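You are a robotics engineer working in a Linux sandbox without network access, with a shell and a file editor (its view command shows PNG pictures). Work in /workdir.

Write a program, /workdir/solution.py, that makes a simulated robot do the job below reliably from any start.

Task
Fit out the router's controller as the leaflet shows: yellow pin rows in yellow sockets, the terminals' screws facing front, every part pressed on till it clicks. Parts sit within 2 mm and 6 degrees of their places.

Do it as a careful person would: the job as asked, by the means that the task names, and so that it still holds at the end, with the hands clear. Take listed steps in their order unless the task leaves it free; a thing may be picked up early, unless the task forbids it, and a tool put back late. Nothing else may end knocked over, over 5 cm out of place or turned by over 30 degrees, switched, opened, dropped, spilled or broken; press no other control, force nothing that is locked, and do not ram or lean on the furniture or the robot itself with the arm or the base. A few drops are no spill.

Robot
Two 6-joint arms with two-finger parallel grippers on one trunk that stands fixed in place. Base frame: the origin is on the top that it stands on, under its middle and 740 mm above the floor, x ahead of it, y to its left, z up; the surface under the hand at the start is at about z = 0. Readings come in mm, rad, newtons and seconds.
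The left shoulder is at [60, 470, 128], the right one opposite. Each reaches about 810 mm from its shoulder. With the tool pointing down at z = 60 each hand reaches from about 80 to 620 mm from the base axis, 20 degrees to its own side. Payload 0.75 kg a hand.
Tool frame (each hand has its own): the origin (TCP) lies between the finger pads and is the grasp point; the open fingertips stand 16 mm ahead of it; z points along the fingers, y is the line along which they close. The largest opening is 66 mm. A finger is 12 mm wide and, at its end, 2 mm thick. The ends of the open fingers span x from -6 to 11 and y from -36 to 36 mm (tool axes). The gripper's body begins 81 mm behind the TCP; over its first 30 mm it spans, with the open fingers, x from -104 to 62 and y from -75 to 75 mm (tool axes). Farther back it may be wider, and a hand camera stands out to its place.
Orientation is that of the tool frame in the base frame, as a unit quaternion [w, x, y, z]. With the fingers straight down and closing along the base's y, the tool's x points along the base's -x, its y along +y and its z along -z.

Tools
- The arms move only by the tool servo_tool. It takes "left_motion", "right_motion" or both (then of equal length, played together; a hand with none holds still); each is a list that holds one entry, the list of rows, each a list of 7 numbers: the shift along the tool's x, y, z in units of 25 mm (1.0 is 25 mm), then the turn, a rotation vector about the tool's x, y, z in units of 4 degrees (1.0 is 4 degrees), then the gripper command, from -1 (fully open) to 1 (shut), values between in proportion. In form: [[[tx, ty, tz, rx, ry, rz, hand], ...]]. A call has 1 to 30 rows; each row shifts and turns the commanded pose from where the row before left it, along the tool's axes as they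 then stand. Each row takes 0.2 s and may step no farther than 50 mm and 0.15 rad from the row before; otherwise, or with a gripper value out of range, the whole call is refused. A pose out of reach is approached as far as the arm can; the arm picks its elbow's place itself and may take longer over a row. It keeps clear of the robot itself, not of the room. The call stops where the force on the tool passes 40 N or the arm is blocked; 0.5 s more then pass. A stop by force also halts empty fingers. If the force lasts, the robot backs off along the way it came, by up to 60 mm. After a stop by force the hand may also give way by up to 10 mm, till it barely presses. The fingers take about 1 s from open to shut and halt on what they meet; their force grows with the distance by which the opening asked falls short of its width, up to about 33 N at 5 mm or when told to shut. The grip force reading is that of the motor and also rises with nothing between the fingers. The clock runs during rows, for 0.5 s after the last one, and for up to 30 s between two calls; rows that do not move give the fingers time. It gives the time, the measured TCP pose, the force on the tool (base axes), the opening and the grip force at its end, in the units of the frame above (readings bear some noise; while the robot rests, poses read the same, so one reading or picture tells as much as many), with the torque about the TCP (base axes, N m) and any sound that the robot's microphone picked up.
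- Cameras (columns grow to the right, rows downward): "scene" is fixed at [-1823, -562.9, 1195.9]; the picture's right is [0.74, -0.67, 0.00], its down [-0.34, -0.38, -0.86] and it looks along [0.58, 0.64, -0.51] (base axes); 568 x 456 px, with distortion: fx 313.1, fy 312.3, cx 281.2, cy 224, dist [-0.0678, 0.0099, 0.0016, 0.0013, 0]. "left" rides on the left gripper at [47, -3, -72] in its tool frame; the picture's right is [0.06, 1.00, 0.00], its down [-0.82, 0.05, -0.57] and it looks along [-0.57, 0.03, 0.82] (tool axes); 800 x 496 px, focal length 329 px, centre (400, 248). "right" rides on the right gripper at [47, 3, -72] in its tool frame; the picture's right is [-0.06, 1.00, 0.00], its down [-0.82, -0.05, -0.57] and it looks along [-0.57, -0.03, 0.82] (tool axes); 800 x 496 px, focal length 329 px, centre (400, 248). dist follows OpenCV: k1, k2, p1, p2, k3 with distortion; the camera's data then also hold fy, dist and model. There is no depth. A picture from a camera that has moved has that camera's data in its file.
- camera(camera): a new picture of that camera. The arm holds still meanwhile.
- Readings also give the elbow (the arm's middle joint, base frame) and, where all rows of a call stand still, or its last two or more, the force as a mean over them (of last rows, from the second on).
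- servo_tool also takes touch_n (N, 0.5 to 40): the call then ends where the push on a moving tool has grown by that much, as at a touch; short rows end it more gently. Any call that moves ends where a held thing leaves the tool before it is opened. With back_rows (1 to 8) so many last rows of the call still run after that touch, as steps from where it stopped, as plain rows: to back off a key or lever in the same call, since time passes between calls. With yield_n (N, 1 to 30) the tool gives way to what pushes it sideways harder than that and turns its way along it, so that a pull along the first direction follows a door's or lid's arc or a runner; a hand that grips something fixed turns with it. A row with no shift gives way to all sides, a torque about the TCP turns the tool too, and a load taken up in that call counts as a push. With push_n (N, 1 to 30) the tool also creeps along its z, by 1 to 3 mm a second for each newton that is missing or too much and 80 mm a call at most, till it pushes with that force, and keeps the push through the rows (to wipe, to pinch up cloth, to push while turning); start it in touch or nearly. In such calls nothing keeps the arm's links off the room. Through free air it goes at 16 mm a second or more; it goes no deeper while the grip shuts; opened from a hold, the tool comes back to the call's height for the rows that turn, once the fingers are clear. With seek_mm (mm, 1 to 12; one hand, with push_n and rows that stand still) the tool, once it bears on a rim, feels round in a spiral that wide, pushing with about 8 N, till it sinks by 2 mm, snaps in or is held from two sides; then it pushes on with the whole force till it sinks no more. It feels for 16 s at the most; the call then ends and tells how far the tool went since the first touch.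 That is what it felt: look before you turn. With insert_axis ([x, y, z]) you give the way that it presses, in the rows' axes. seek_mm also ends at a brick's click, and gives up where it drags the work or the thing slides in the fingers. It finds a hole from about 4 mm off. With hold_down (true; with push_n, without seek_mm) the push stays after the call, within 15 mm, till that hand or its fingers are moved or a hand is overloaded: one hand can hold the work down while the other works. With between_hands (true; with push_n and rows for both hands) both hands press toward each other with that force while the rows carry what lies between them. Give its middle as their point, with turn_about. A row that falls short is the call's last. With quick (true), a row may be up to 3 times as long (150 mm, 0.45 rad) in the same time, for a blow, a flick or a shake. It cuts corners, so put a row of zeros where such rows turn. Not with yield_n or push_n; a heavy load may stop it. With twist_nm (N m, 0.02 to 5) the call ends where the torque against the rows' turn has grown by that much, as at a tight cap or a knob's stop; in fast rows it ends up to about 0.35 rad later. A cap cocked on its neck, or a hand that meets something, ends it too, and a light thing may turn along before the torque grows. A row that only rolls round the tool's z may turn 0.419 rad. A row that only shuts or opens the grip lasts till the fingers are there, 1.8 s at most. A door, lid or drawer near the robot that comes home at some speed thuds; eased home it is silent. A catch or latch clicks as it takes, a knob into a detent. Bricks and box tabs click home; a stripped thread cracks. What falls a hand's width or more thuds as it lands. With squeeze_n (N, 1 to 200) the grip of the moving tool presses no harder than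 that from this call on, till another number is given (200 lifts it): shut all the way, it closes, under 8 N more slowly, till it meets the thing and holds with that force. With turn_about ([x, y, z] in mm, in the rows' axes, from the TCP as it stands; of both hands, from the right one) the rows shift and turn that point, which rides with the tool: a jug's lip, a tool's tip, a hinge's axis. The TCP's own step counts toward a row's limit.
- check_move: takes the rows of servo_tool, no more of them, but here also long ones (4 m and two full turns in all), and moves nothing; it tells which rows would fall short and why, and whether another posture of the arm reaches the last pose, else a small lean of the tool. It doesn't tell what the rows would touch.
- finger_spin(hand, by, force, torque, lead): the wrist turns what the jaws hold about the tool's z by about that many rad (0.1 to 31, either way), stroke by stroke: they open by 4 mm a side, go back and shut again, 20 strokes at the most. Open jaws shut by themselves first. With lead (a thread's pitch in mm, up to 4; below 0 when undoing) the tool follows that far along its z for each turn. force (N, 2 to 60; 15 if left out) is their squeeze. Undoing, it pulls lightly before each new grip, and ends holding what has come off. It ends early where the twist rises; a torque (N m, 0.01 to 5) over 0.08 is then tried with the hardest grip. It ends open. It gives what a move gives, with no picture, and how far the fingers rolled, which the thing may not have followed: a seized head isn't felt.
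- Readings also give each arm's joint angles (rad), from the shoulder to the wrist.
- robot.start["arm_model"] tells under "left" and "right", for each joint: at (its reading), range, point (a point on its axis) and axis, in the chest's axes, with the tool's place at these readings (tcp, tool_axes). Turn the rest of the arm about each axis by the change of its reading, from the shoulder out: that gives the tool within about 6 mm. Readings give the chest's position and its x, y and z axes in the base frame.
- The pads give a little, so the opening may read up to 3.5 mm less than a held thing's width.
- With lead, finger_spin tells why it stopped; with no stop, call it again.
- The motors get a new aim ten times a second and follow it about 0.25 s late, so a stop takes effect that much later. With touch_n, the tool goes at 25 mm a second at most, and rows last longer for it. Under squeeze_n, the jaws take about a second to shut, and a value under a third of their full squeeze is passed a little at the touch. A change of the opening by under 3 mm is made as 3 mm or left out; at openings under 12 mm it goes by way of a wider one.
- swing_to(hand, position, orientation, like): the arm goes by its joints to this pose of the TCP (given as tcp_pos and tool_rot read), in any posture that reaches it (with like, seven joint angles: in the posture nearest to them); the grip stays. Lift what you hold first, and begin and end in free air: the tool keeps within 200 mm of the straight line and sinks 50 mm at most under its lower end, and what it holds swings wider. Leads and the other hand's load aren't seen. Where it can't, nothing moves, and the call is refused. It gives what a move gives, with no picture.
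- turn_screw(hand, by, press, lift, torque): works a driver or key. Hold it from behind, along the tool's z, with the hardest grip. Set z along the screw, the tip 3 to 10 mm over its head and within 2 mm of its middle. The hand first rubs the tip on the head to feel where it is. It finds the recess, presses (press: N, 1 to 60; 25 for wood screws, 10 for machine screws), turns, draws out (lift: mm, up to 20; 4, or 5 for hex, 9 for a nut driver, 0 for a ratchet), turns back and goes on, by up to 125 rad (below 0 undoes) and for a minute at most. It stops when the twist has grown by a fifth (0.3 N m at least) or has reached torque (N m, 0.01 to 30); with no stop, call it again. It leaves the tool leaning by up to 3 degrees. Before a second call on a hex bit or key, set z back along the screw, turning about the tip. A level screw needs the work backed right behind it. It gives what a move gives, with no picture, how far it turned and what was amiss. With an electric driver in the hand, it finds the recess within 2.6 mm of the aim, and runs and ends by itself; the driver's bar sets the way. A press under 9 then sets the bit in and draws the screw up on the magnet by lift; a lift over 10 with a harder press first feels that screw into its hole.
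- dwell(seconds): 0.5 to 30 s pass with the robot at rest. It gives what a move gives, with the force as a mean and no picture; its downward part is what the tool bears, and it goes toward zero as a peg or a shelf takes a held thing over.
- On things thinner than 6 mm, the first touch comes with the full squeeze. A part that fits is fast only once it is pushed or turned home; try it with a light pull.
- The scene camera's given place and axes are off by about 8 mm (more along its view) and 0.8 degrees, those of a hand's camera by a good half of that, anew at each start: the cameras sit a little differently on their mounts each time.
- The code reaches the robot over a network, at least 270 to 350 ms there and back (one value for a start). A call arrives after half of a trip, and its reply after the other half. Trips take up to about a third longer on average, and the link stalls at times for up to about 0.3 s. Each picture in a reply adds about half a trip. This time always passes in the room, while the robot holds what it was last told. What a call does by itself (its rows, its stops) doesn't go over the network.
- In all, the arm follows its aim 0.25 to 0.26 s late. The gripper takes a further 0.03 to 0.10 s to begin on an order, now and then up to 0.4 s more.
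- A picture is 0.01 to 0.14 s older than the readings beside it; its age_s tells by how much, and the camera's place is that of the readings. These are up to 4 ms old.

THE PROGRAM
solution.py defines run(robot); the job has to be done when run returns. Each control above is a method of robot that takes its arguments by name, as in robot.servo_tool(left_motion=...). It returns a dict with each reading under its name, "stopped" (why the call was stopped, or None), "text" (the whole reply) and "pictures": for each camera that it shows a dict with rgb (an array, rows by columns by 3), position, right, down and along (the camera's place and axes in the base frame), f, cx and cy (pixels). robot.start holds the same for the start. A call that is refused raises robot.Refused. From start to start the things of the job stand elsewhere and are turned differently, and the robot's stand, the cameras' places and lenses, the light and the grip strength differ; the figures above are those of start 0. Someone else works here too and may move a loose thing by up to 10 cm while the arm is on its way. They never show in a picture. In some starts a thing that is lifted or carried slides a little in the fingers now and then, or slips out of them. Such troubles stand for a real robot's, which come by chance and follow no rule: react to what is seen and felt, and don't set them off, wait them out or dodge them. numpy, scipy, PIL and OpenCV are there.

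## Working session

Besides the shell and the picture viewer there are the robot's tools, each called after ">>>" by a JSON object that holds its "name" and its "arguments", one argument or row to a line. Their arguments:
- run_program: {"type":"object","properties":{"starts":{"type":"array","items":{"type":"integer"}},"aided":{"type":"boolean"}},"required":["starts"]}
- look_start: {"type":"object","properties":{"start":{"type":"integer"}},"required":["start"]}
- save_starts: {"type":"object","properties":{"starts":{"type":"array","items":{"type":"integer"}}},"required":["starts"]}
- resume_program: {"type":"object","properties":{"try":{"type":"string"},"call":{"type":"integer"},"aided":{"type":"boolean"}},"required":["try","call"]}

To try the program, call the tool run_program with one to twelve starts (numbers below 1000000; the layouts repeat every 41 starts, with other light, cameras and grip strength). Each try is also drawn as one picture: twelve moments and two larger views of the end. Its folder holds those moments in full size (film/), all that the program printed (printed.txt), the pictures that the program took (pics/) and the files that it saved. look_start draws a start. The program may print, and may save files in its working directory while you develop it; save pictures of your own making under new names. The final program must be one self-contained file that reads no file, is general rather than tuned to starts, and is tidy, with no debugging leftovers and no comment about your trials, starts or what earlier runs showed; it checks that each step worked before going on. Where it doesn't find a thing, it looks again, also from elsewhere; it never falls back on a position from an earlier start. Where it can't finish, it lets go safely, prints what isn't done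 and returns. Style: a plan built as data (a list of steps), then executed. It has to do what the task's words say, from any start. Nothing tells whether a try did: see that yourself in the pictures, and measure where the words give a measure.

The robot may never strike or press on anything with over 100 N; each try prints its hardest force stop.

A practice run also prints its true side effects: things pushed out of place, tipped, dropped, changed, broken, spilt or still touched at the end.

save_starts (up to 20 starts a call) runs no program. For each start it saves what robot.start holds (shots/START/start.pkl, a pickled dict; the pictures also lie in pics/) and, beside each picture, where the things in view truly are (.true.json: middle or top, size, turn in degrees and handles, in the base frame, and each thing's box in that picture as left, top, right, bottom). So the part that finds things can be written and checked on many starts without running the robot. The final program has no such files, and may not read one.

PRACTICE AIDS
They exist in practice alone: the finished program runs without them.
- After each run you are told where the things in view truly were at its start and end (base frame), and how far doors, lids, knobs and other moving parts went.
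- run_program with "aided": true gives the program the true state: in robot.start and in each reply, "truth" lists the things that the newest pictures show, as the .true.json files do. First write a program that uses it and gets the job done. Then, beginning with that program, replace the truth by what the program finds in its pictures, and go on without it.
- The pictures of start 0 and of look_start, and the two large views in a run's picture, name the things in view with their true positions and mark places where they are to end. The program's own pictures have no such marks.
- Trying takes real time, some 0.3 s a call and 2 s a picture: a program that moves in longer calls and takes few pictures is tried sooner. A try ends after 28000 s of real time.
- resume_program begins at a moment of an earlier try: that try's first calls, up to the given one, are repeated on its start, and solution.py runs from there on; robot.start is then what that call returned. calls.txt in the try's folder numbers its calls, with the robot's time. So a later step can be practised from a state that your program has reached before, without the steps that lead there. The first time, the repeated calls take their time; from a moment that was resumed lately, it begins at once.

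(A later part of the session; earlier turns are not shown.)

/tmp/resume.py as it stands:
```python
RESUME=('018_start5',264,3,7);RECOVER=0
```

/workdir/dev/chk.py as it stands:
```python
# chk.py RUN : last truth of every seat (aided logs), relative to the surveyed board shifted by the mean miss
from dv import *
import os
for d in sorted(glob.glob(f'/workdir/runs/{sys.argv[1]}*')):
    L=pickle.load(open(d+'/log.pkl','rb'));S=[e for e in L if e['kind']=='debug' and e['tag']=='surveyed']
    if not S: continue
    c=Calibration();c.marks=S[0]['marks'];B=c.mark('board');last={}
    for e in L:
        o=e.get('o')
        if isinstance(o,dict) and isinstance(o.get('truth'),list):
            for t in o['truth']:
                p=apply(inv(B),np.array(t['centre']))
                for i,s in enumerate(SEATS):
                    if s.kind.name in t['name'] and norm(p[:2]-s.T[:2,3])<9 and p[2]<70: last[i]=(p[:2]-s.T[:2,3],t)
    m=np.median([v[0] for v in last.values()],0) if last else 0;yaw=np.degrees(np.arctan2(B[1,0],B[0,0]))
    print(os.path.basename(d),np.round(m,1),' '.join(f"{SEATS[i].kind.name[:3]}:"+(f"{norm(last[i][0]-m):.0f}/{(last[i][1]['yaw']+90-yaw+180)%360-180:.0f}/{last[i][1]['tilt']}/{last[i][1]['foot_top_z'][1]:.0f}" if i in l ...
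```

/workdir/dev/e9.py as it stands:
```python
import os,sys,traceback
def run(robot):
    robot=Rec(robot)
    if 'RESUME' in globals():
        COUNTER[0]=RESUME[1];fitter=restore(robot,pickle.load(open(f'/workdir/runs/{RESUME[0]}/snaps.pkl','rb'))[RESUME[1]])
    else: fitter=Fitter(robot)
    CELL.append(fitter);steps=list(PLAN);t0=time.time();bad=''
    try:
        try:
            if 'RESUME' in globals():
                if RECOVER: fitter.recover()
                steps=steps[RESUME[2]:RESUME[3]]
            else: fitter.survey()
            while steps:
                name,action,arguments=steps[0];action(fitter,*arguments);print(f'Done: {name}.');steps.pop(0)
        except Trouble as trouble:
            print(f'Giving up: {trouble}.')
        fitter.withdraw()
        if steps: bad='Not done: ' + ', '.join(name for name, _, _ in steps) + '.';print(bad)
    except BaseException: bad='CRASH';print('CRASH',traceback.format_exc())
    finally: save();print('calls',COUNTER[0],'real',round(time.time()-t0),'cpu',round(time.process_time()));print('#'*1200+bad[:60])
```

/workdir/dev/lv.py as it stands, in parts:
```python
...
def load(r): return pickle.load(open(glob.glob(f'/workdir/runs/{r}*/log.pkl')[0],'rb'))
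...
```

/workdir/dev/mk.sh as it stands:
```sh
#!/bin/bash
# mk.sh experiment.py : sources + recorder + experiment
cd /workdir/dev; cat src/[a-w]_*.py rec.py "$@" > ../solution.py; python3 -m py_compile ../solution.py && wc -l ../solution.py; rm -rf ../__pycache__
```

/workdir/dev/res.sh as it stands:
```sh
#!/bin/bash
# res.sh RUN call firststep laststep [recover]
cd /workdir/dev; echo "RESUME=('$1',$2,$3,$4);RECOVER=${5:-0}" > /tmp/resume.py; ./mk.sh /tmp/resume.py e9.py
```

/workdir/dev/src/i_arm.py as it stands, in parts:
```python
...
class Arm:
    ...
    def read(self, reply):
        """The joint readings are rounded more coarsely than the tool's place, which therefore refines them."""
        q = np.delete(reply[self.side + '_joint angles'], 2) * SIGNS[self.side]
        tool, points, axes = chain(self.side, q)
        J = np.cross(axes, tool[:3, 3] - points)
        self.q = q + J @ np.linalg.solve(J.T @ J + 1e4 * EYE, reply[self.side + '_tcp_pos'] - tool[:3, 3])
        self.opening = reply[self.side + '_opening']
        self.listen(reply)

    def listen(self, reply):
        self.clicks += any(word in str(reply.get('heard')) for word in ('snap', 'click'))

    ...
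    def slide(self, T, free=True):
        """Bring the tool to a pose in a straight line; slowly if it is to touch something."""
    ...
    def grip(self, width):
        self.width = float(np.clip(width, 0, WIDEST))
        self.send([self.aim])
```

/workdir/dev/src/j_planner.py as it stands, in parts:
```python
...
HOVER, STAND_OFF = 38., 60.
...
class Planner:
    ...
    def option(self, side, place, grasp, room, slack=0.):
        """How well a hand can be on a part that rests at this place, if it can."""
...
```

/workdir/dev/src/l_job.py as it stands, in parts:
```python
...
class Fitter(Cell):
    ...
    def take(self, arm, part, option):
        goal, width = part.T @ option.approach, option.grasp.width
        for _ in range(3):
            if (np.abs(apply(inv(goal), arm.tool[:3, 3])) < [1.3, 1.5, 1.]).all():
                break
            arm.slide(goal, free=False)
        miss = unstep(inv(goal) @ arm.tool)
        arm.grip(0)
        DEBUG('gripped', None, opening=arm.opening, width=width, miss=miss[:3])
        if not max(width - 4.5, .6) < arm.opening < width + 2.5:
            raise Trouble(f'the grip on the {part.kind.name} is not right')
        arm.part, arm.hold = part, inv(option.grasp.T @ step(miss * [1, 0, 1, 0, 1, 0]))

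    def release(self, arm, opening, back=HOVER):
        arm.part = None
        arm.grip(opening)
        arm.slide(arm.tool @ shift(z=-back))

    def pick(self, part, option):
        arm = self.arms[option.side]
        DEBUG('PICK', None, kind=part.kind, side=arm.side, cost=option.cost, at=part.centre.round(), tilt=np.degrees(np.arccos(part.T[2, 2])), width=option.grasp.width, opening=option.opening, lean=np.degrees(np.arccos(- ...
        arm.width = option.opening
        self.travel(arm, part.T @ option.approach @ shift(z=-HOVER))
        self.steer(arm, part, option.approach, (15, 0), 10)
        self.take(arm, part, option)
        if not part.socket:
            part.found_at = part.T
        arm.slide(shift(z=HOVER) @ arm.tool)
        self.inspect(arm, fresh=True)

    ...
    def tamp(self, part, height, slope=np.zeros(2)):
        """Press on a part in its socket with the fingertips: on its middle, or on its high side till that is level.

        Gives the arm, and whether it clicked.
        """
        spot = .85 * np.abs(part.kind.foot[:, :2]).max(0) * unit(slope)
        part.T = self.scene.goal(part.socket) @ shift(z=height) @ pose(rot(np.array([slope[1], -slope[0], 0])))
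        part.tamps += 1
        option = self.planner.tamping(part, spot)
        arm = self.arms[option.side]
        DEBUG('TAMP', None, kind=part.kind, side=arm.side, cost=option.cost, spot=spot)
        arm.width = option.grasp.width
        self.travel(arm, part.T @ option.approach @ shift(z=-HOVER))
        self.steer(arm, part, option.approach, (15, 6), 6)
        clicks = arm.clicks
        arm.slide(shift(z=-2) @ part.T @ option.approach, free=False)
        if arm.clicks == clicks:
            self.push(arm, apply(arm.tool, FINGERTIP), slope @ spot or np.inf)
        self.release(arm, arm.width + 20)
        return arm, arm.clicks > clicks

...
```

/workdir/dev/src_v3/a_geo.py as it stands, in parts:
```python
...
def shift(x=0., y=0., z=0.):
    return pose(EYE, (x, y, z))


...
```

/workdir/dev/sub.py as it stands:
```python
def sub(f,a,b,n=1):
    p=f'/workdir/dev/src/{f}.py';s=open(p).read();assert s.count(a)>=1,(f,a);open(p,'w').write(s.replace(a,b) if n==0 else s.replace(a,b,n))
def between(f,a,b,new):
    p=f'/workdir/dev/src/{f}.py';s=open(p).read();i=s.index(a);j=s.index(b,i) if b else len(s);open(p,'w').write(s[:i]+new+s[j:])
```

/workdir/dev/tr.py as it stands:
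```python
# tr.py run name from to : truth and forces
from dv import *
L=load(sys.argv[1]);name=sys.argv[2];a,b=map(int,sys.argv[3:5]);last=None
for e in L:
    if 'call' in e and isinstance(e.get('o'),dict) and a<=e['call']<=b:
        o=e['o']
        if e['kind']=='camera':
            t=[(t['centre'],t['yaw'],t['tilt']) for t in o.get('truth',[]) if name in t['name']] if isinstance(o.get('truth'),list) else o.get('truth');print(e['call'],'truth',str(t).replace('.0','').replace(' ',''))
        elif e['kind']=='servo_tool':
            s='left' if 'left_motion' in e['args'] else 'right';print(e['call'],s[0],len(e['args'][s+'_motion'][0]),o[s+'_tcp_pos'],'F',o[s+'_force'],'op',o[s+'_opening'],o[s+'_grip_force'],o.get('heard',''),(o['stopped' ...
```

>>> {"name": "resume_program", "arguments": {
  "try": "018_start5",
  "call": 264,
  "aided": true
}}

```text
start 5: the program ran to its end; ended at 984 s after 175 calls; force stops 1, the hardest at 40 N; side effects: none; picture: runs/020_start5/film.png
truly, at the start (base frame, mm): stepper driver middle [364.0, 150.0, 17.0], turned 163.0 degrees; processor module middle [430.0, -107.0, 8.0], turned -72.0 degrees; fuse middle [309.0, -278.0, 2.0], turned 39.0 degrees; motor terminal middle [301.0, 92.0, 21.0], turned -106.0 degrees; motor terminal middle [277.0, 159.0, 21.0], turned -110.0 degrees; motor terminal middle [270.0, 109.0, 21.0], turned -90.0 degrees; power terminal middle [264.0, 10.0, 8.0], turned -145.0 degrees; cover middle [276.0, -411.0, 8.0], turned -132.0 degrees; fan middle [402.0, -247.0, 14.0], turned 14.0 degrees; controller leaflet middle [600.0, -98.0, 133.0], turned -92.0 degrees
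truly, at the end (base frame, mm): stepper driver middle [351.0, -54.0, 23.0], turned -90.0 degrees; stepper driver middle [351.0, -146.0, 23.0], turned -90.0 degrees; stepper driver middle [351.0, -100.0, 23.0], turned -90.0 degrees; processor module middle [312.0, -92.0, 21.0], turned -90.0 degrees; relay middle [312.0, -34.0, 24.0], turned 90.0 degrees; fuse middle [312.0, -140.0, 21.0], turned -89.0 degrees; motor terminal middle [267.0, -120.0, 22.0], turned -89.0 degrees; motor terminal middle [267.0, -76.0, 22.0], turned -90.0 degrees; power terminal middle [267.0, -166.0, 22.0], turned -90.0 degrees; cover middle [276.0, -411.0, 8.0], turned -132.0 degrees; fan middle [402.0, -247.0, 14.0], turned 14.0 degrees; speed knob middle [460.0, -396.0, 9.0], turned -51.0 degrees; rest button middle [275.0, -658.0, 21.0], turned -90.0 degrees; stop pin middle [330.0, -658.0, 26.0], turned -90.0 degrees; heel post middle [385.0, -680.0, 31.0], turned -90.0 degrees; rest button middle [275.0, -710.0, 21.0], turned -90.0 degrees
, 0.76]
425 board edges 0.81 covered False moved [0.3, -1.5, -0.3, -0.2, -0.1, -0.3]
425 check power terminal trust 0.85 share 1.00 moved [-0.1, -0.0, 0.7, 0.1, -2.1, 0.0]
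425 STANDS power terminal stands [0.68, 2.09, 0.08]
428 board edges 0.77 covered False moved [0.2, -0.7, 0.7, -0.0, -0.0, -0.2]
428 check driver trust 0.83 share 1.00 moved [-0.0, -0.0, -0.7, 0.6, -0.7, 0.4]
428 STANDS driver stands [-0.7, 0.71, 0.6]
431 board edges 0.73 covered False moved [0.4, -0.8, 0.6, -0.1, -0.1, -0.2]
431 check driver trust 0.89 share 1.00 moved [-0.0, -0.0, -0.8, -0.5, -1.0, 0.3]
431 STANDS driver stands [-0.8, 1.02, -0.46]
434 board edges 0.74 covered False moved [-0.0, -1.6, -0.5, -0.1, -0.0, -0.3]
434 check module trust 0.75 share 1.00 moved [-0.2, -0.4, 1.1, 1.3, 0.1, -0.2]
434 STANDS module stands [1.07, -0.07, 1.32]
436 board edges 0.77 covered False moved [0.1, -1.0, 0.4, -0.0, -0.0, -0.2]
436 check fuse trust 0.88 share 1.00 moved [0.1, 0.5, -0.4, -1.1, 3.4, 0.3]
436 STANDS fuse stands [-0.41, -3.43, -1.15]
438 board edges 0.83 covered False moved [0.5, -0.9, 0.3, 0.0, -0.1, -0.1]
438 check motor terminal trust 0.93 share 1.00 moved [-0.1, 0.0, 0.8, 0.0, -2.2, 0.0]
438 STANDS motor terminal stands [0.79, 2.17, 0.04]
Done: check the parts on the board.
calls 439 real 280 cpu 28
################################################################################################################################################################################################################################################################################################################################################################################################################################################################################################################################################################################################################################################################################################################################################################################################################################################################################################################################################################################################################################################################################################################################################################################################################################################
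```

```bash
cd /workdir/dev; python3 sm.py 020; python3 sm.py 020 264 310; python3 chk.py 020
```

```text
264seat g7 F23 ok  [fus -0.5 4]
303 motor[308,95,24]/0 l 311seat g3 F23 ok  [mot 0.5 0]
328 motor[277,111,23]/0 l 336seat g3 F16 ok  [mot 0.5 0]
352 motor[284,161,22]/0 l 360seat g3 F16 ok  [mot 0.3 1]
376 power[273,12,9]/101 l 385pass 401seat g3 F16 ok  [pow 0.3 0] [mot 0.6 2] [rel -0.7 2] [dri -0.7 2] [mot 0.6 1] [pow 0.7 2] [dri -0.7 1] [dri -0.8 1] [mod 1.1 1] [fus -0.4 4] [mot 0.8 2] !calls 439 real 280 cpu 28
264 SEAT fuse left cost 3.28 y -41.0 opening 19.3 tool [-0.5,3.6,30.2,108.6,110.1,-30.9]
267 inspect fuse t0.50 s0.79 px 2.13 gain 1.1799999475479126 [0.1,-0.1,-0.7,-1,0.4,1.6]
268 witness fuse t0.17 s0.34 [-0,0,-0,-0.9,-0,0.1]
268 gauge [-0.92,0.36,31.74] worst 1.1 tilt 0.08
270 inspect fuse t0.58 s0.79 px 0.83 gain 1.0299999713897705 [-0,0,-0,0,0,0]
271 witness fuse t0.34 s0.29 [-0,0.1,0,-1.1,0,0.2]
271 gauge [-0.23,1.77,12.35] worst 1.79 tilt 0.17
274 inspect fuse t0.52 s0.79 px 1.01 gain 0.9800000190734863 [-0,0,-0,0,-0,-0]
275 witness fuse t0.34 s0.30 [-0,-0.1,-0.1,-0.4,-0.1,0.1]
275 gauge [-0.39,0.48,5.99] worst 0.63 tilt 0.13
276 pressed force 9 clicks 0 z 48.01
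277 pressed force 16 clicks 0 z 47.89
278 pressed force 23 clicks 0 z 47.8
280 inspect fuse t0.25 s0.79 px 1.78 gain 1.2200000286102295 [-0,0,-0,0,0,-0]
281 witness fuse t0.31 s0.29 [-0,-0,-0,0.6,-0.1,0]
281 gauge [-0.82,0.39,4.58] worst 0.91 tilt 0.06
283 inspect fuse t0.22 s0.79 px 1.87 gain 1.2599999904632568 [-0,0,-0,0,-0,-0]
284 witness fuse t0.39 s0.30 [0.1,0.1,0.3,-0.1,-0.1,0]
284 gauge [-0.26,1.78,9.46] worst 1.8 tilt 0.11
287 inspect fuse t0.51 s0.79 px 1.54 gain 0.9800000190734863 [-0,0,-0,0,-0,-0]
288 witness fuse t0.37 s0.31 [-0.1,-0.1,-0.2,-0,-0,0]
288 gauge [-0.35,0.73,6.42] worst 0.81 tilt 0.05
291 inspect fuse t0.46 s0.79 px 0.98 gain 1.0 [-0,0,-0,0,-0,-0]
292 witness fuse t0.40 s0.31 [-0.1,0.1,-0,0.7,-0,0.1]
292 gauge [-0.11,0.01,4.88] worst 0.15 tilt 0.12
293 pressed force 9 clicks 0 z 46.36
294 pressed force 16 clicks 0 z 46.08
295 pressed force 23 clicks 1 z 42.48
298 SEATED clicked True
299 check fuse t0.44 s1.00 [-0,0.1,-0.5,-1.2,-3.8,0.9]
299 STANDS fuse stands [-0.49,3.78,-1.21]
Done: fit the fuse.
303 examine motor t0.93 s1.00 [-2.5,-0,4.1,-0.3,-0,-0.5]
303 facing facing 2.37
303 PICK motor left cost 0.2 at [308,95,24] tilt 0.0 width 12.0 opening 26.0 lean 0.0
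305 close_in motor t0.90 s1.00 [-0.2,0.3,1.2,-0,0,0.1]
307 close_in motor t0.79 s1.00 [0.2,0,-0.5,0,0,-0.5]
309 gripped opening 11.2 width 12.0 miss [0.79,-1.31,0.43]
```

```bash
cd /workdir/dev; python3 - <<'EOF'
s=open('chk.py').read()
s=s.replace("    if not S: continue\n","    if not S: S=[pickle.loads(list(pickle.load(open(d+'/snaps.pkl','rb')).values())[0])]\n")
open('chk.py','w').write(s)
EOF
python3 chk.py 020; python3 tr.py 020_start5 fuse 272 300; grep -n "stopped" /workdir/runs/020_start5/calls.txt | head
```

```text
020_start5 [-7.1 -3. ] dri:0/-0/0/34 dri:0/-0/0/34 dri:0/-0/0/34 mod:0/-0/2/30 rel:0/180/0/35 fus:1/1/1/31 mot:0/-0/0/33 mot:0/-0/0/33 mot:0/1/0/33 pow:0/-0/0/33 cov:?? fan:?? kno:??
272 l 7 [313.6, -135.4, 50.9] F [-5.6, 8.1, -1.1] op 4.3 31.2  
273 l 8 [314.2, -135.5, 47.7] F [-2.5, 4.3, 3.8] op 4.3 31.0  
274 truth [([312,-140,27],-88,1)]
275 truth [([312,-140,27],-88,1)]
276 l 7 [314.0, -135.3, 46.6] F [5.6, -11.9, 12.1] op 4.3 31.3  
277 l 7 [313.9, -135.2, 46.5] F [8.3, -17.9, 19.9] op 4.3 30.8  
278 l 7 [313.7, -135.3, 46.4] F [8.7, -20.9, 27.9] op 4.3 31.5  
279 l 7 [313.5, -135.4, 46.2] F [4.1, -6.8, 3.2] op 4.3 30.5  stopped in row 5 (left hand): the force on the tool passed its limit at 40 N (the readings
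280 truth [([312,-140,26],-89,3)]
281 truth [([312,-140,26],-89,3)]
282 l 7 [314.2, -134.4, 50.8] F [-2.6, 6.2, 0.0] op 4.3 30.9  
283 truth [([312,-139,31],-89,2)]
284 truth [([312,-139,31],-89,2)]
285 l 7 [314.1, -136.0, 49.3] F [6.2, -11.8, 1.4] op 4.3 31.1  
286 l 8 [314.4, -135.5, 47.9] F [10.7, -19.0, -0.3] op 4.3 31.3  
287 truth [([312,-140,28],-89,1)]
288 truth [([312,-140,28],-89,1)]
289 l 7 [314.8, -135.1, 51.9] F [-6.2, 11.1, 1.0] op 4.3 31.3  
290 l 8 [314.6, -136.1, 46.6] F [4.3, -6.5, 9.4] op 4.3 30.8  
291 truth [([312,-141,26],-89,0)]
292 truth [([312,-141,26],-89,0)]
293 l 7 [314.6, -136.0, 45.0] F [6.7, -13.4, 12.5] op 4.3 30.6  
294 l 7 [314.5, -135.9, 44.7] F [3.9, -9.6, 16.9] op 4.3 31.1  
295 l 7 [314.2, -135.1, 41.1] F [6.7, -16.2, 25.1] op 4.3 30.6 snap 
296 l 7 [314.3, -135.2, 41.4] F [4.9, -7.9, 2.7] op 4.3 31.0  
297 l 1 [314.2, -135.5, 41.5] F [4.6, -8.5, 1.5] op 19.1 0.1  
298 l 10 [315.0, -116.5, 73.2] F [-5.6, 10.6, -2.5] op 19.1 0.0  
299 truth [([312,-140,21],-89,1)]
300 r 15 [274.3, -399.9, 269.9] F [1.9, 0.9, 2.7] op 66.0 0.1  
```

```bash
cd /workdir/dev; python3 sm.py 018_start5; python3 chk.py 018
```

```text
28 driver[165,72,12]/177 l 36pass 52seat g5 F23 ok 
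72 driver[232,-172,10]/178 l 82pass 99seat g4 F30 ok 
117 driver[371,154,19]/99 l 125pass 142seat g4 F30 ok  !Fitted: stepper drivers.
160 module[439,-104,8]/2 r 168seat g4 F30 ok  !Fitted: processor module.
187 relay[233,-3,9]/90 l 198pass 214seat g7 F30 ok  !Fitted: relay.
241 fuse[316,-276,2]/86 r 250pass 264seat !Trying again: fuse is not in hand as expected. 280put
288 fuse[169,6,13]/91 l !Trying again: fuse is not as expected.
297 fuse[168,5,9]/91 l !Trying again: fuse is not as expected.
304 fuse[169,7,13]/91 l !Trying again: fuse is not in hand as expected. !While backing off, fuse is not in hand as expected. 314pass 329seat g6 F35 ok  !Fitted: fuse.
350 motor[308,95,23]/1 l 360seat g9 F15 ok 
393 motor[284,161,22]/0 l 401seat g4 F30 ok 
419 motor[277,111,23]/1 r 431seat 454tamp g1 F23 ok  !Fitted: motor terminals.
468 power[272,12,8]/100 l 477pass 491seat g4 F23 ok  !Fitted: power terminal.
507 cover[283,-407,7]/0 r 515seat !Trying again: board is not where it was. 521seat !Trying again: board is not where it was. 525put
532 cover[89,-208,5]/0 r 540seat !Trying again: board is not where it was. 546seat !Trying again: board is not where it was. 551put
557 cover[88,-210,5]/0 r 565seat g5 F30 ok  !Fitted: cover.
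585 fan[410,-243,12]/0 r 593seat g4 F30 ok  !Fitted: fan.
613 knob[467,-393,10]/4 r 621seat g5 F30 ok  !Fitted: speed knob. !calls 640 real 1109 cpu 137
018_start0 [-5.2 -0.5] dri:1/-0/0/34 dri:1/-1/1/34 dri:1/-0/0/34 mod:0/-1/1/28 rel:2/180/2/36 fus:1/1/1/31 mot:2/-1/0/33 mot:1/-1/0/33 mot:1/-0/0/33 pow:2/-0/0/33 cov:0/-1/0/57 fan:0/180/0/73 kno:2/139/0/64
018_start3 [-4.3 -2. ] dri:0/1/2/35 dri:0/1/0/34 dri:0/-0/1/33 mod:1/-0/1/28 rel:0/180/1/36 fus:1/180/2/32 mot:0/-0/0/33 mot:0/-0/0/33 mot:0/-0/0/33 pow:0/-0/0/33 cov:0/-0/0/57 fan:0/-90/0/73 kno:0/47/0/64
018_start5 [-7.1 -3. ] dri:0/-0/0/34 dri:0/-0/0/34 dri:0/-0/0/34 mod:0/-0/8/32 rel:0/180/0/35 fus:0/-179/2/32 mot:0/-0/0/33 mot:0/-0/0/33 mot:0/-0/0/33 pow:0/-0/0/33 cov:0/-0/0/57 fan:0/91/0/73 kno:0/-20/0/64
```

```bash
cd /workdir/dev; python3 sm.py 018_start5 498 508; sed -n 500,508p /workdir/runs/018_start5/calls.txt | cut -c1-150; ./res.sh 018_start5 504 6 10
```

```text
499 inspect power t0.70 s0.88 px 3.23 gain 1.0700000524520874 [-0,-0,-0,-0,0,-0]
499 gauge [0.31,-0.41,6.61] worst 0.54 tilt 0.06
500 pressed force 15 clicks 0 z 45.14
501 pressed force 23 clicks 1 z 43.24
505 check power t0.85 s1.00 [0.1,-0,0.6,0,-0.2,0.4]
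505 gauge [0.12,-0.01,0.56] worst 0.17 tilt 0.05
505 SEATED clicked True miss 0.17 height 0.56 t0.8500000238418579
Fitted: power.
507 examine cover t0.96 s1.00 [-0.4,0.5,0.5,0.3,0,-0.1]
507 PICK cover right cost 0.31 at [283,-407,7] tilt 0.23 width 46.6 opening 60.6 lean 0.23
500 1130.1 s servo_tool
501 1132.3 s servo_tool
502 1134.6 s servo_tool
503 1135.8 s servo_tool
504 1138.6 s servo_tool
505 1139.0 s camera
506 1143.6 s servo_tool
507 1144.0 s camera
508 1151.8 s servo_tool
2234 ../solution.py
```

>>> {"name": "resume_program", "arguments": {
  "try": "018_start5",
  "call": 505,
  "aided": true
}}

```text
start 5: the program ran to its end; ended at 1405 s after 125 calls; force stops 2, the hardest at 52 N; side effects: none; picture: runs/021_start5/film.png
truly, at the start (base frame, mm): stepper driver middle [364.0, 150.0, 17.0], turned 163.0 degrees; processor module middle [430.0, -107.0, 8.0], turned -72.0 degrees; fuse middle [309.0, -278.0, 2.0], turned 39.0 degrees; motor terminal middle [301.0, 92.0, 21.0], turned -106.0 degrees; motor terminal middle [277.0, 159.0, 21.0], turned -110.0 degrees; motor terminal middle [270.0, 109.0, 21.0], turned -90.0 degrees; power terminal middle [264.0, 10.0, 8.0], turned -145.0 degrees; cover middle [276.0, -411.0, 8.0], turned -132.0 degrees; fan middle [402.0, -247.0, 14.0], turned 14.0 degrees; controller leaflet middle [600.0, -98.0, 133.0], turned -92.0 degrees
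truly, at the end (base frame, mm): stepper driver middle [351.0, -146.0, 23.0], turned -90.0 degrees; motor terminal middle [267.0, -32.0, 22.0], turned -90.0 degrees; motor terminal middle [267.0, -76.0, 22.0], turned -90.0 degrees; motor terminal middle [267.0, -120.0, 22.0], turned -90.0 degrees; power terminal middle [267.0, -166.0, 22.0], turned -90.0 degrees; cover middle [333.0, -100.0, 50.0], turned -90.0 degrees; fan middle [333.0, -100.0, 59.0], turned 1.0 degrees; speed knob middle [312.0, -174.0, 55.0], turned -52.0 degrees; rest button middle [275.0, -658.0, 21.0], turned -90.0 degrees; stop pin middle [330.0, -658.0, 26.0], turned -90.0 degrees; heel post middle [385.0, -680.0, 31.0], turned -90.0 degrees; rest button middle [275.0, -710.0, 21.0], turned -90.0 degrees; stop pin middle [330.0, -710.0, 26.0], turned -90.0 degrees; heel post middle [385.0, -740.0, 31.0], turned -90.0 degrees; rest button middle [275.0, -762.0, 21.0], turned -90.0 degrees; stop pin middle [330.0, -762.0, 26.0], turned -90.0 degrees
nspect knob trust 0.50 share 0.92 px 1.17 gain 1.090000033378601 moved [-1.1, 0.0, 0.5, 0.1, -0.9, -0.0]
613 SEAT knob side right cost 0.0 y -74.0 opening 33.8 tool [-0.1, -2.0, 22.4, -126.9, -126.9, -1.1]
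616 board edges 0.68 covered True moved [0.5, -0.4, 0.6, 0.2, -0.3, -0.1]
616 inspect knob trust 0.53 share 0.92 px 1.08 gain 1.059999942779541 moved [-0.0, 0.0, -0.0, 0.0, 0.0, 0.0]
616 gauge miss [0.25, 3.57, 33.17] worst 3.6 tilt 0.19
618 board edges 0.66 covered True moved [0.1, -0.4, 0.2, 0.1, 0.0, 0.0]
618 inspect knob trust 0.53 share 0.92 px 1.1 gain 1.059999942779541 moved [-0.0, 0.0, -0.0, 0.0, 0.0, 0.0]
618 gauge miss [-1.42, 2.15, 18.69] worst 2.6 tilt 0.15
621 board edges 0.66 covered True moved [0.3, -0.2, 0.2, -0.0, -0.1, 0.0]
621 inspect knob trust 0.56 share 0.92 px 1.04 gain 1.0199999809265137 moved [-0.0, 0.0, -0.0, 0.0, 0.0, 0.0]
621 gauge miss [-0.07, 0.49, 8.65] worst 0.51 tilt 0.05
622 pressed force 9 clicks 0 z 74.15
623 pressed force 16 clicks 0 z 70.83
624 pressed force 23 clicks 1 z 69.45
627 SEATED clicked True
628 board edges 0.7 covered True moved [0.4, -0.5, 0.7, 0.1, -0.4, -0.1]
628 check knob trust 0.77 share 1.00 moved [0.2, 0.3, 0.6, 0.1, 0.1, 0.0]
628 STANDS knob stands [0.55, -0.06, 0.08]
Done: fit the speed knob.
calls 629 real 220 cpu 21
################################################################################################################################################################################################################################################################################################################################################################################################################################################################################################################################################################################################################################################################################################################################################################################################################################################################################################################################################################################################################################################################################################################################################################################################################################################
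```

```bash
cd /workdir/dev; python3 sm.py 021; python3 sm.py 021 505 612 | grep -v "check \|close_in"; python3 chk.py 021; python3 tr.py 021_start5 module 505 560 | cut -c1-170 | grep -v "truth \[\]"
```

```text
[mot 1.1 1] [rel -0.8 2] [dri -0.6 2] [mot 1.1 2] [dri -0.7 1] [dri -0.8 1] [mod 0.6 7] [mod 1.3 6] 523tamp [mod 0.1 2] [fus 0.2 5] [fus 0.4 3] [mot 1.1 2] !solution.py:1907: RuntimeWarning: invalid value encountered  !  DEBUG('PICK', None, kind=part.kind, side=arm.side, cost=op
546 cover[283,-408,7]/nan r 554seat !board is not clearly seen. 560seat g3 F23 ok  [cov 0.5 0]
579 fan[411,-246,12]/0 r 587seat g3 F23 ok  [fan 0.5 2]
605 knob[468,-392,12]/0 r 613seat g3 F23 ok  [kno 0.6 0] !calls 629 real 220 cpu 21
506 STANDS motor stands [1.1,1.41,0.23]
508 STANDS relay stands [-0.77,1.68,0.6]
510 STANDS driver stands [-0.64,0.8,1.35]
512 STANDS motor stands [1.05,1.64,0.47]
514 STANDS driver stands [-0.71,0.67,-0.62]
517 STANDS driver stands [-0.76,0.88,-0.23]
520 STANDS module stands [0.64,-0.37,7.44]
523 STANDS module stands [1.31,-0.75,6.31]
523 TAMP module right cost 0.03 spot [-0.55,15.42]
530 pressed force 9 clicks 0 z 44.74
531 pressed force 16 clicks 0 z 42.2
536 STANDS module stands [0.11,-1.27,-1.33]
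539 STANDS fuse stands [0.2,-4.25,-2.16]
542 STANDS fuse stands [0.36,2.66,-2.07]
544 STANDS motor stands [1.08,1.69,0.81]
546 examine cover t0.91 s0.91 [-1.1,-0,-0.1,0.1,0.1,-0.1]
solution.py:1907: RuntimeWarning: invalid value encountered in arccos
  DEBUG('PICK',None,kind=part.kind,side=arm.side,cost=option.cost,at=part.centre.round(),tilt=np.degrees(np.arccos(part.T[2,2])),width=option.grasp.width,opening=option.opening,lean=np.degrees(np.arcc
546 PICK cover right cost 0.31 at [283,-408,7] tilt nan width 46.6 opening 60.6 lean nan
552 gripped opening 46.2 width 46.6 miss [-0.26,0.12,0.86]
554 inspect cover t0.44 s0.24 px 0.19 gain 1.0 [-0.9,-0.1,-0.1,-0.1,-0.3,0.2]
554 SEAT cover right cost 0.0 y 0.0 opening 61.2 tool [0.1,-2,21,-126.9,-127.3,-0.2]
557 board edges 0.0 [0,0,0,0,0,0]
Backing off: the board is not clearly seen.
560 inspect cover t0.44 s0.24 px 2.64 gain 1.0099999904632568 [0,-0,-0,-0,-0,-0]
560 SEAT cover right cost 0.0 y 0.0 opening 61.2 tool [0.1,-2,21,-126.9,-127.3,-0.2]
563 witness cover t0.78 s0.94 [-0.2,0.8,-0.5,-0.1,-0.2,0.2]
563 gauge [0.78,0.73,27.25] worst 1.12 tilt 0.54
565 witness cover t0.78 s0.94 [-0.1,0.6,0,0.1,0.3,-0.1]
565 gauge [-0.03,0.73,13.06] worst 0.85 tilt 1.24
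568 witness cover t0.75 s0.94 [-0.2,0,0.2,-0.1,-0.3,0]
568 gauge [0.03,0.21,4.89] worst 0.69 tilt 0.9
569 pressed force 9 clicks 0 z 64.84
570 pressed force 16 clicks 0 z 64.63
571 pressed force 23 clicks 1 z 63.67
574 SEATED clicked True
577 STANDS cover stands [0.5,0.24,-0.03]
Done: fit the cover.
579 examine fan t0.94 s1.00 [0.7,-2.4,-2.4,0,0,-0.4]
579 PICK fan right cost 0.21 at [411,-246,12] tilt 0.0 width 40.0 opening 54.0 lean 0.0
585 gripped opening 38.9 width 40.0 miss [-0.75,-0.36,-0.31]
587 inspect fan t0.88 s0.95 px 0.02 gain 1.0 [-1,-0.1,-0.1,-0,0.1,0.2]
587 SEAT fan right cost 0.0 y 0.0 opening 53.9 tool [0.2,-2.3,32.2,127,127.4,-0.2]
590 inspect fan t0.88 s0.95 px 1.11 gain 0.9800000190734863 [-0,-0,-0,-0,0,0]
590 gauge [0.56,1.55,32.76] worst 1.65 tilt 0.17
592 inspect fan t0.90 s0.95 px 1.05 gain 0.9800000190734863 [-0,-0,-0,-0,0,0]
592 gauge [1.42,1.47,19.82] worst 2.1 tilt 0.16
595 inspect fan t0.89 s0.95 px 1.31 gain 0.9900000095367432 [-0,-0,-0,-0,0,-0]
595 gauge [0.03,0,8.71] worst 0.11 tilt 0.24
596 pressed force 9 clicks 0 z 82.7
597 pressed force 16 clicks 0 z 79.96
598 pressed force 23 clicks 1 z 76.44
601 SEATED clicked True
602 STANDS fan stands [0.54,-0.91,-2.18]
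Done: fit the fan.
605 examine knob t0.67 s1.00 [-0.3,0.2,2.6,0.3,0.8,-40]
605 PICK knob right cost 0.2 at [468,-392,12] tilt 0.0 width 20.0 opening 34.0 lean 0.0
611 gripped opening 18.8 width 20.0 miss [-0.33,-0.08,0.05]
021_start5 [-7.1 -3. ] dri:0/-0/0/34 dri:0/-0/0/34 dri:0/-0/0/34 mod:0/-0/0/28 rel:0/180/0/35 fus:0/-179/2/32 mot:0/-0/0/33 mot:0/-0/0/33 mot:0/-0/0/33 pow:0/-0/0/33 cov:0/-0/0/57 fan:0/91/0/73 kno:0/38/0/64
505 r 16 [247.2, -96.0, 79.7] F [-0.6, -3.5, -3.3] op 66.0 0.0  
506 truth [([312,-92,21],-90,8)]
507 r 8 [289.9, -53.9, 83.4] F [-5.5, -9.6, -3.2] op 66.0 0.0  
508 truth [([312,-92,21],-90,8)]
509 r 7 [328.4, -73.5, 80.3] F [0.6, 2.1, 1.1] op 66.0 0.1  
510 truth [([312,-92,21],-90,8)]
511 r 9 [246.8, -138.8, 79.1] F [-0.2, 2.6, -0.3] op 66.0 0.1  
512 truth [([312,-92,21],-90,8)]
513 r 8 [327.7, -120.3, 80.2] F [-2.1, -1.2, -1.3] op 66.0 0.1  
514 truth [([312,-92,21],-90,8)]
515 r 8 [329.2, -164.9, 126.7] F [-0.1, -1.8, -2.5] op 66.0 0.1  
516 r 8 [328.8, -165.4, 80.3] F [0.2, 1.1, -1.9] op 66.0 0.1  
517 truth [([312,-92,21],-90,8)]
518 r 8 [329.2, -166.6, 125.9] F [0.9, 0.3, -1.4] op 66.0 0.1  
519 r 10 [274.8, -98.8, 71.6] F [0.7, 1.8, -0.5] op 66.0 0.1  
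520 truth [([312,-92,21],-90,8)]
521 r 12 [230.5, -220.4, 270.7] F [0.4, -1.2, -2.2] op 66.0 0.0  
522 r 12 [304.5, -126.4, 77.4] F [-4.2, -4.7, -3.0] op 66.0 0.1  
523 truth [([312,-92,21],-90,8)]
524 r 14 [319.0, -90.0, 79.3] F [0.8, 0.7, 0.1] op 0.0 24.1  
525 truth [([312,-92,21],-90,8)]
526 r 8 [318.6, -86.5, 57.6] F [3.3, 4.3, 0.5] op 0.0 24.5  
527 truth [([312,-92,21],-90,8)]
528 r 7 [319.2, -85.8, 47.9] F [-0.9, -1.8, -2.0] op 0.0 24.4  
529 r 9 [319.8, -85.0, 42.3] F [-1.1, -1.7, 5.1] op 0.0 24.3  
530 r 7 [319.9, -84.7, 41.4] F [0.2, 1.3, 8.6] op 0.0 23.4  
531 r 7 [319.7, -84.1, 38.9] F [4.0, 6.7, 14.4] op 0.0 24.2  
532 r 7 [319.7, -84.0, 39.0] F [0.5, -1.0, -0.3] op 0.0 24.4  
533 r 1 [319.6, -79.8, 40.2] F [1.6, 6.9, -2.8] op 18.8 0.2  
534 r 10 [319.9, -85.1, 78.0] F [-1.7, -1.5, -2.5] op 20.1 0.0  
535 r 22 [336.6, -122.0, 78.9] F [2.8, 3.7, 1.2] op 65.7 0.1  
536 truth [([312,-92,20],-90,0)]
537 r 9 [326.9, -174.5, 123.9] F [-0.2, 0.7, -1.3] op 65.7 0.0  
538 r 8 [325.9, -175.3, 79.1] F [-3.2, -2.5, -2.1] op 65.7 0.0  
539 truth [([312,-92,20],-90,0)]
540 r 17 [279.1, -390.0, 270.8] F [-2.8, 0.9, -4.4] op 65.7 0.2  
541 r 14 [286.1, -150.7, 78.8] F [-1.4, -2.1, -2.2] op 65.7 0.3  
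542 truth [([312,-92,20],-90,0)]
543 r 9 [245.3, -50.8, 80.1] F [-1.7, -4.4, -2.3] op 65.7 0.1  
544 truth [([312,-92,20],-90,0)]
545 r 16 [207.3, -395.4, 139.3] F [-1.0, -1.1, 0.2] op 65.7 0.1  
547 r 21 [272.8, -417.8, 58.0] F [1.3, 1.3, -2.1] op 60.7 0.0  
549 r 8 [274.1, -417.2, 36.8] F [0.1, -0.2, 0.2] op 60.7 0.1  
551 r 8 [274.5, -416.3, 20.7] F [2.8, 1.1, 0.3] op 60.7 0.0  
552 r 1 [274.5, -416.3, 20.7] F [3.1, 0.0, 0.1] op 46.2 31.2  
553 r 10 [274.1, -417.8, 58.4] F [2.3, -0.2, -2.4] op 46.2 30.4  
555 r 8 [274.4, -418.4, 103.1] F [0.0, -1.1, -1.7] op 46.2 30.8  
556 r 15 [338.8, -106.5, 86.1] F [-0.8, -0.7, -2.9] op 46.2 30.0  
557 truth [([312,-92,20],-90,0)]
558 r 1 [338.8, -106.5, 86.3] F [-0.3, -0.6, -2.5] op 46.2 30.8  
559 r 9 [340.3, -106.7, 107.9] F [-1.6, -2.5, -4.4] op 46.2 30.3  
560 truth [([312,-92,20],-90,0)]
```

```bash
cd /workdir/dev; cat > ed_tmp.py <<'EOF'
from sub import *
sub('i_arm',"""        self.opening = reply[self.side + '_opening']
        self.listen(reply)
""","""        self.opening = reply[self.side + '_opening']
        self.listen(reply)
        if self.part:
            self.part.T = self.tool @ self.hold
""")
sub('l_job',"""        self.release(arm, arm.width + 20)
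""","""        arm.slide(arm.tool @ shift(z=-HOVER))
        arm.grip(arm.width + 20)
""")
sub('l_job',"""                    arm.grip(0)
                    part.T = arm.tool @ arm.hold
""","""                    arm.grip(0)
""")
sub('l_job',"np.arccos(part.T[2, 2])","np.arccos(min(part.T[2, 2],1))")
sub('l_job',"np.arccos(-(part.T @ option.approach)[2, 2])","np.arccos(min(1,-(part.T @ option.approach)[2, 2]))")
EOF
python3 ed_tmp.py; rm ed_tmp.py; sed -i "s/print('#'\*1200+bad\[:60\])/print('#'*1500+bad[:60])/" e9.py; ./mk.sh e9.py; grep -n "out of reach" -r /workdir/runs/0[12]*/calls.txt | head -3
```

```text
2235 ../solution.py
```

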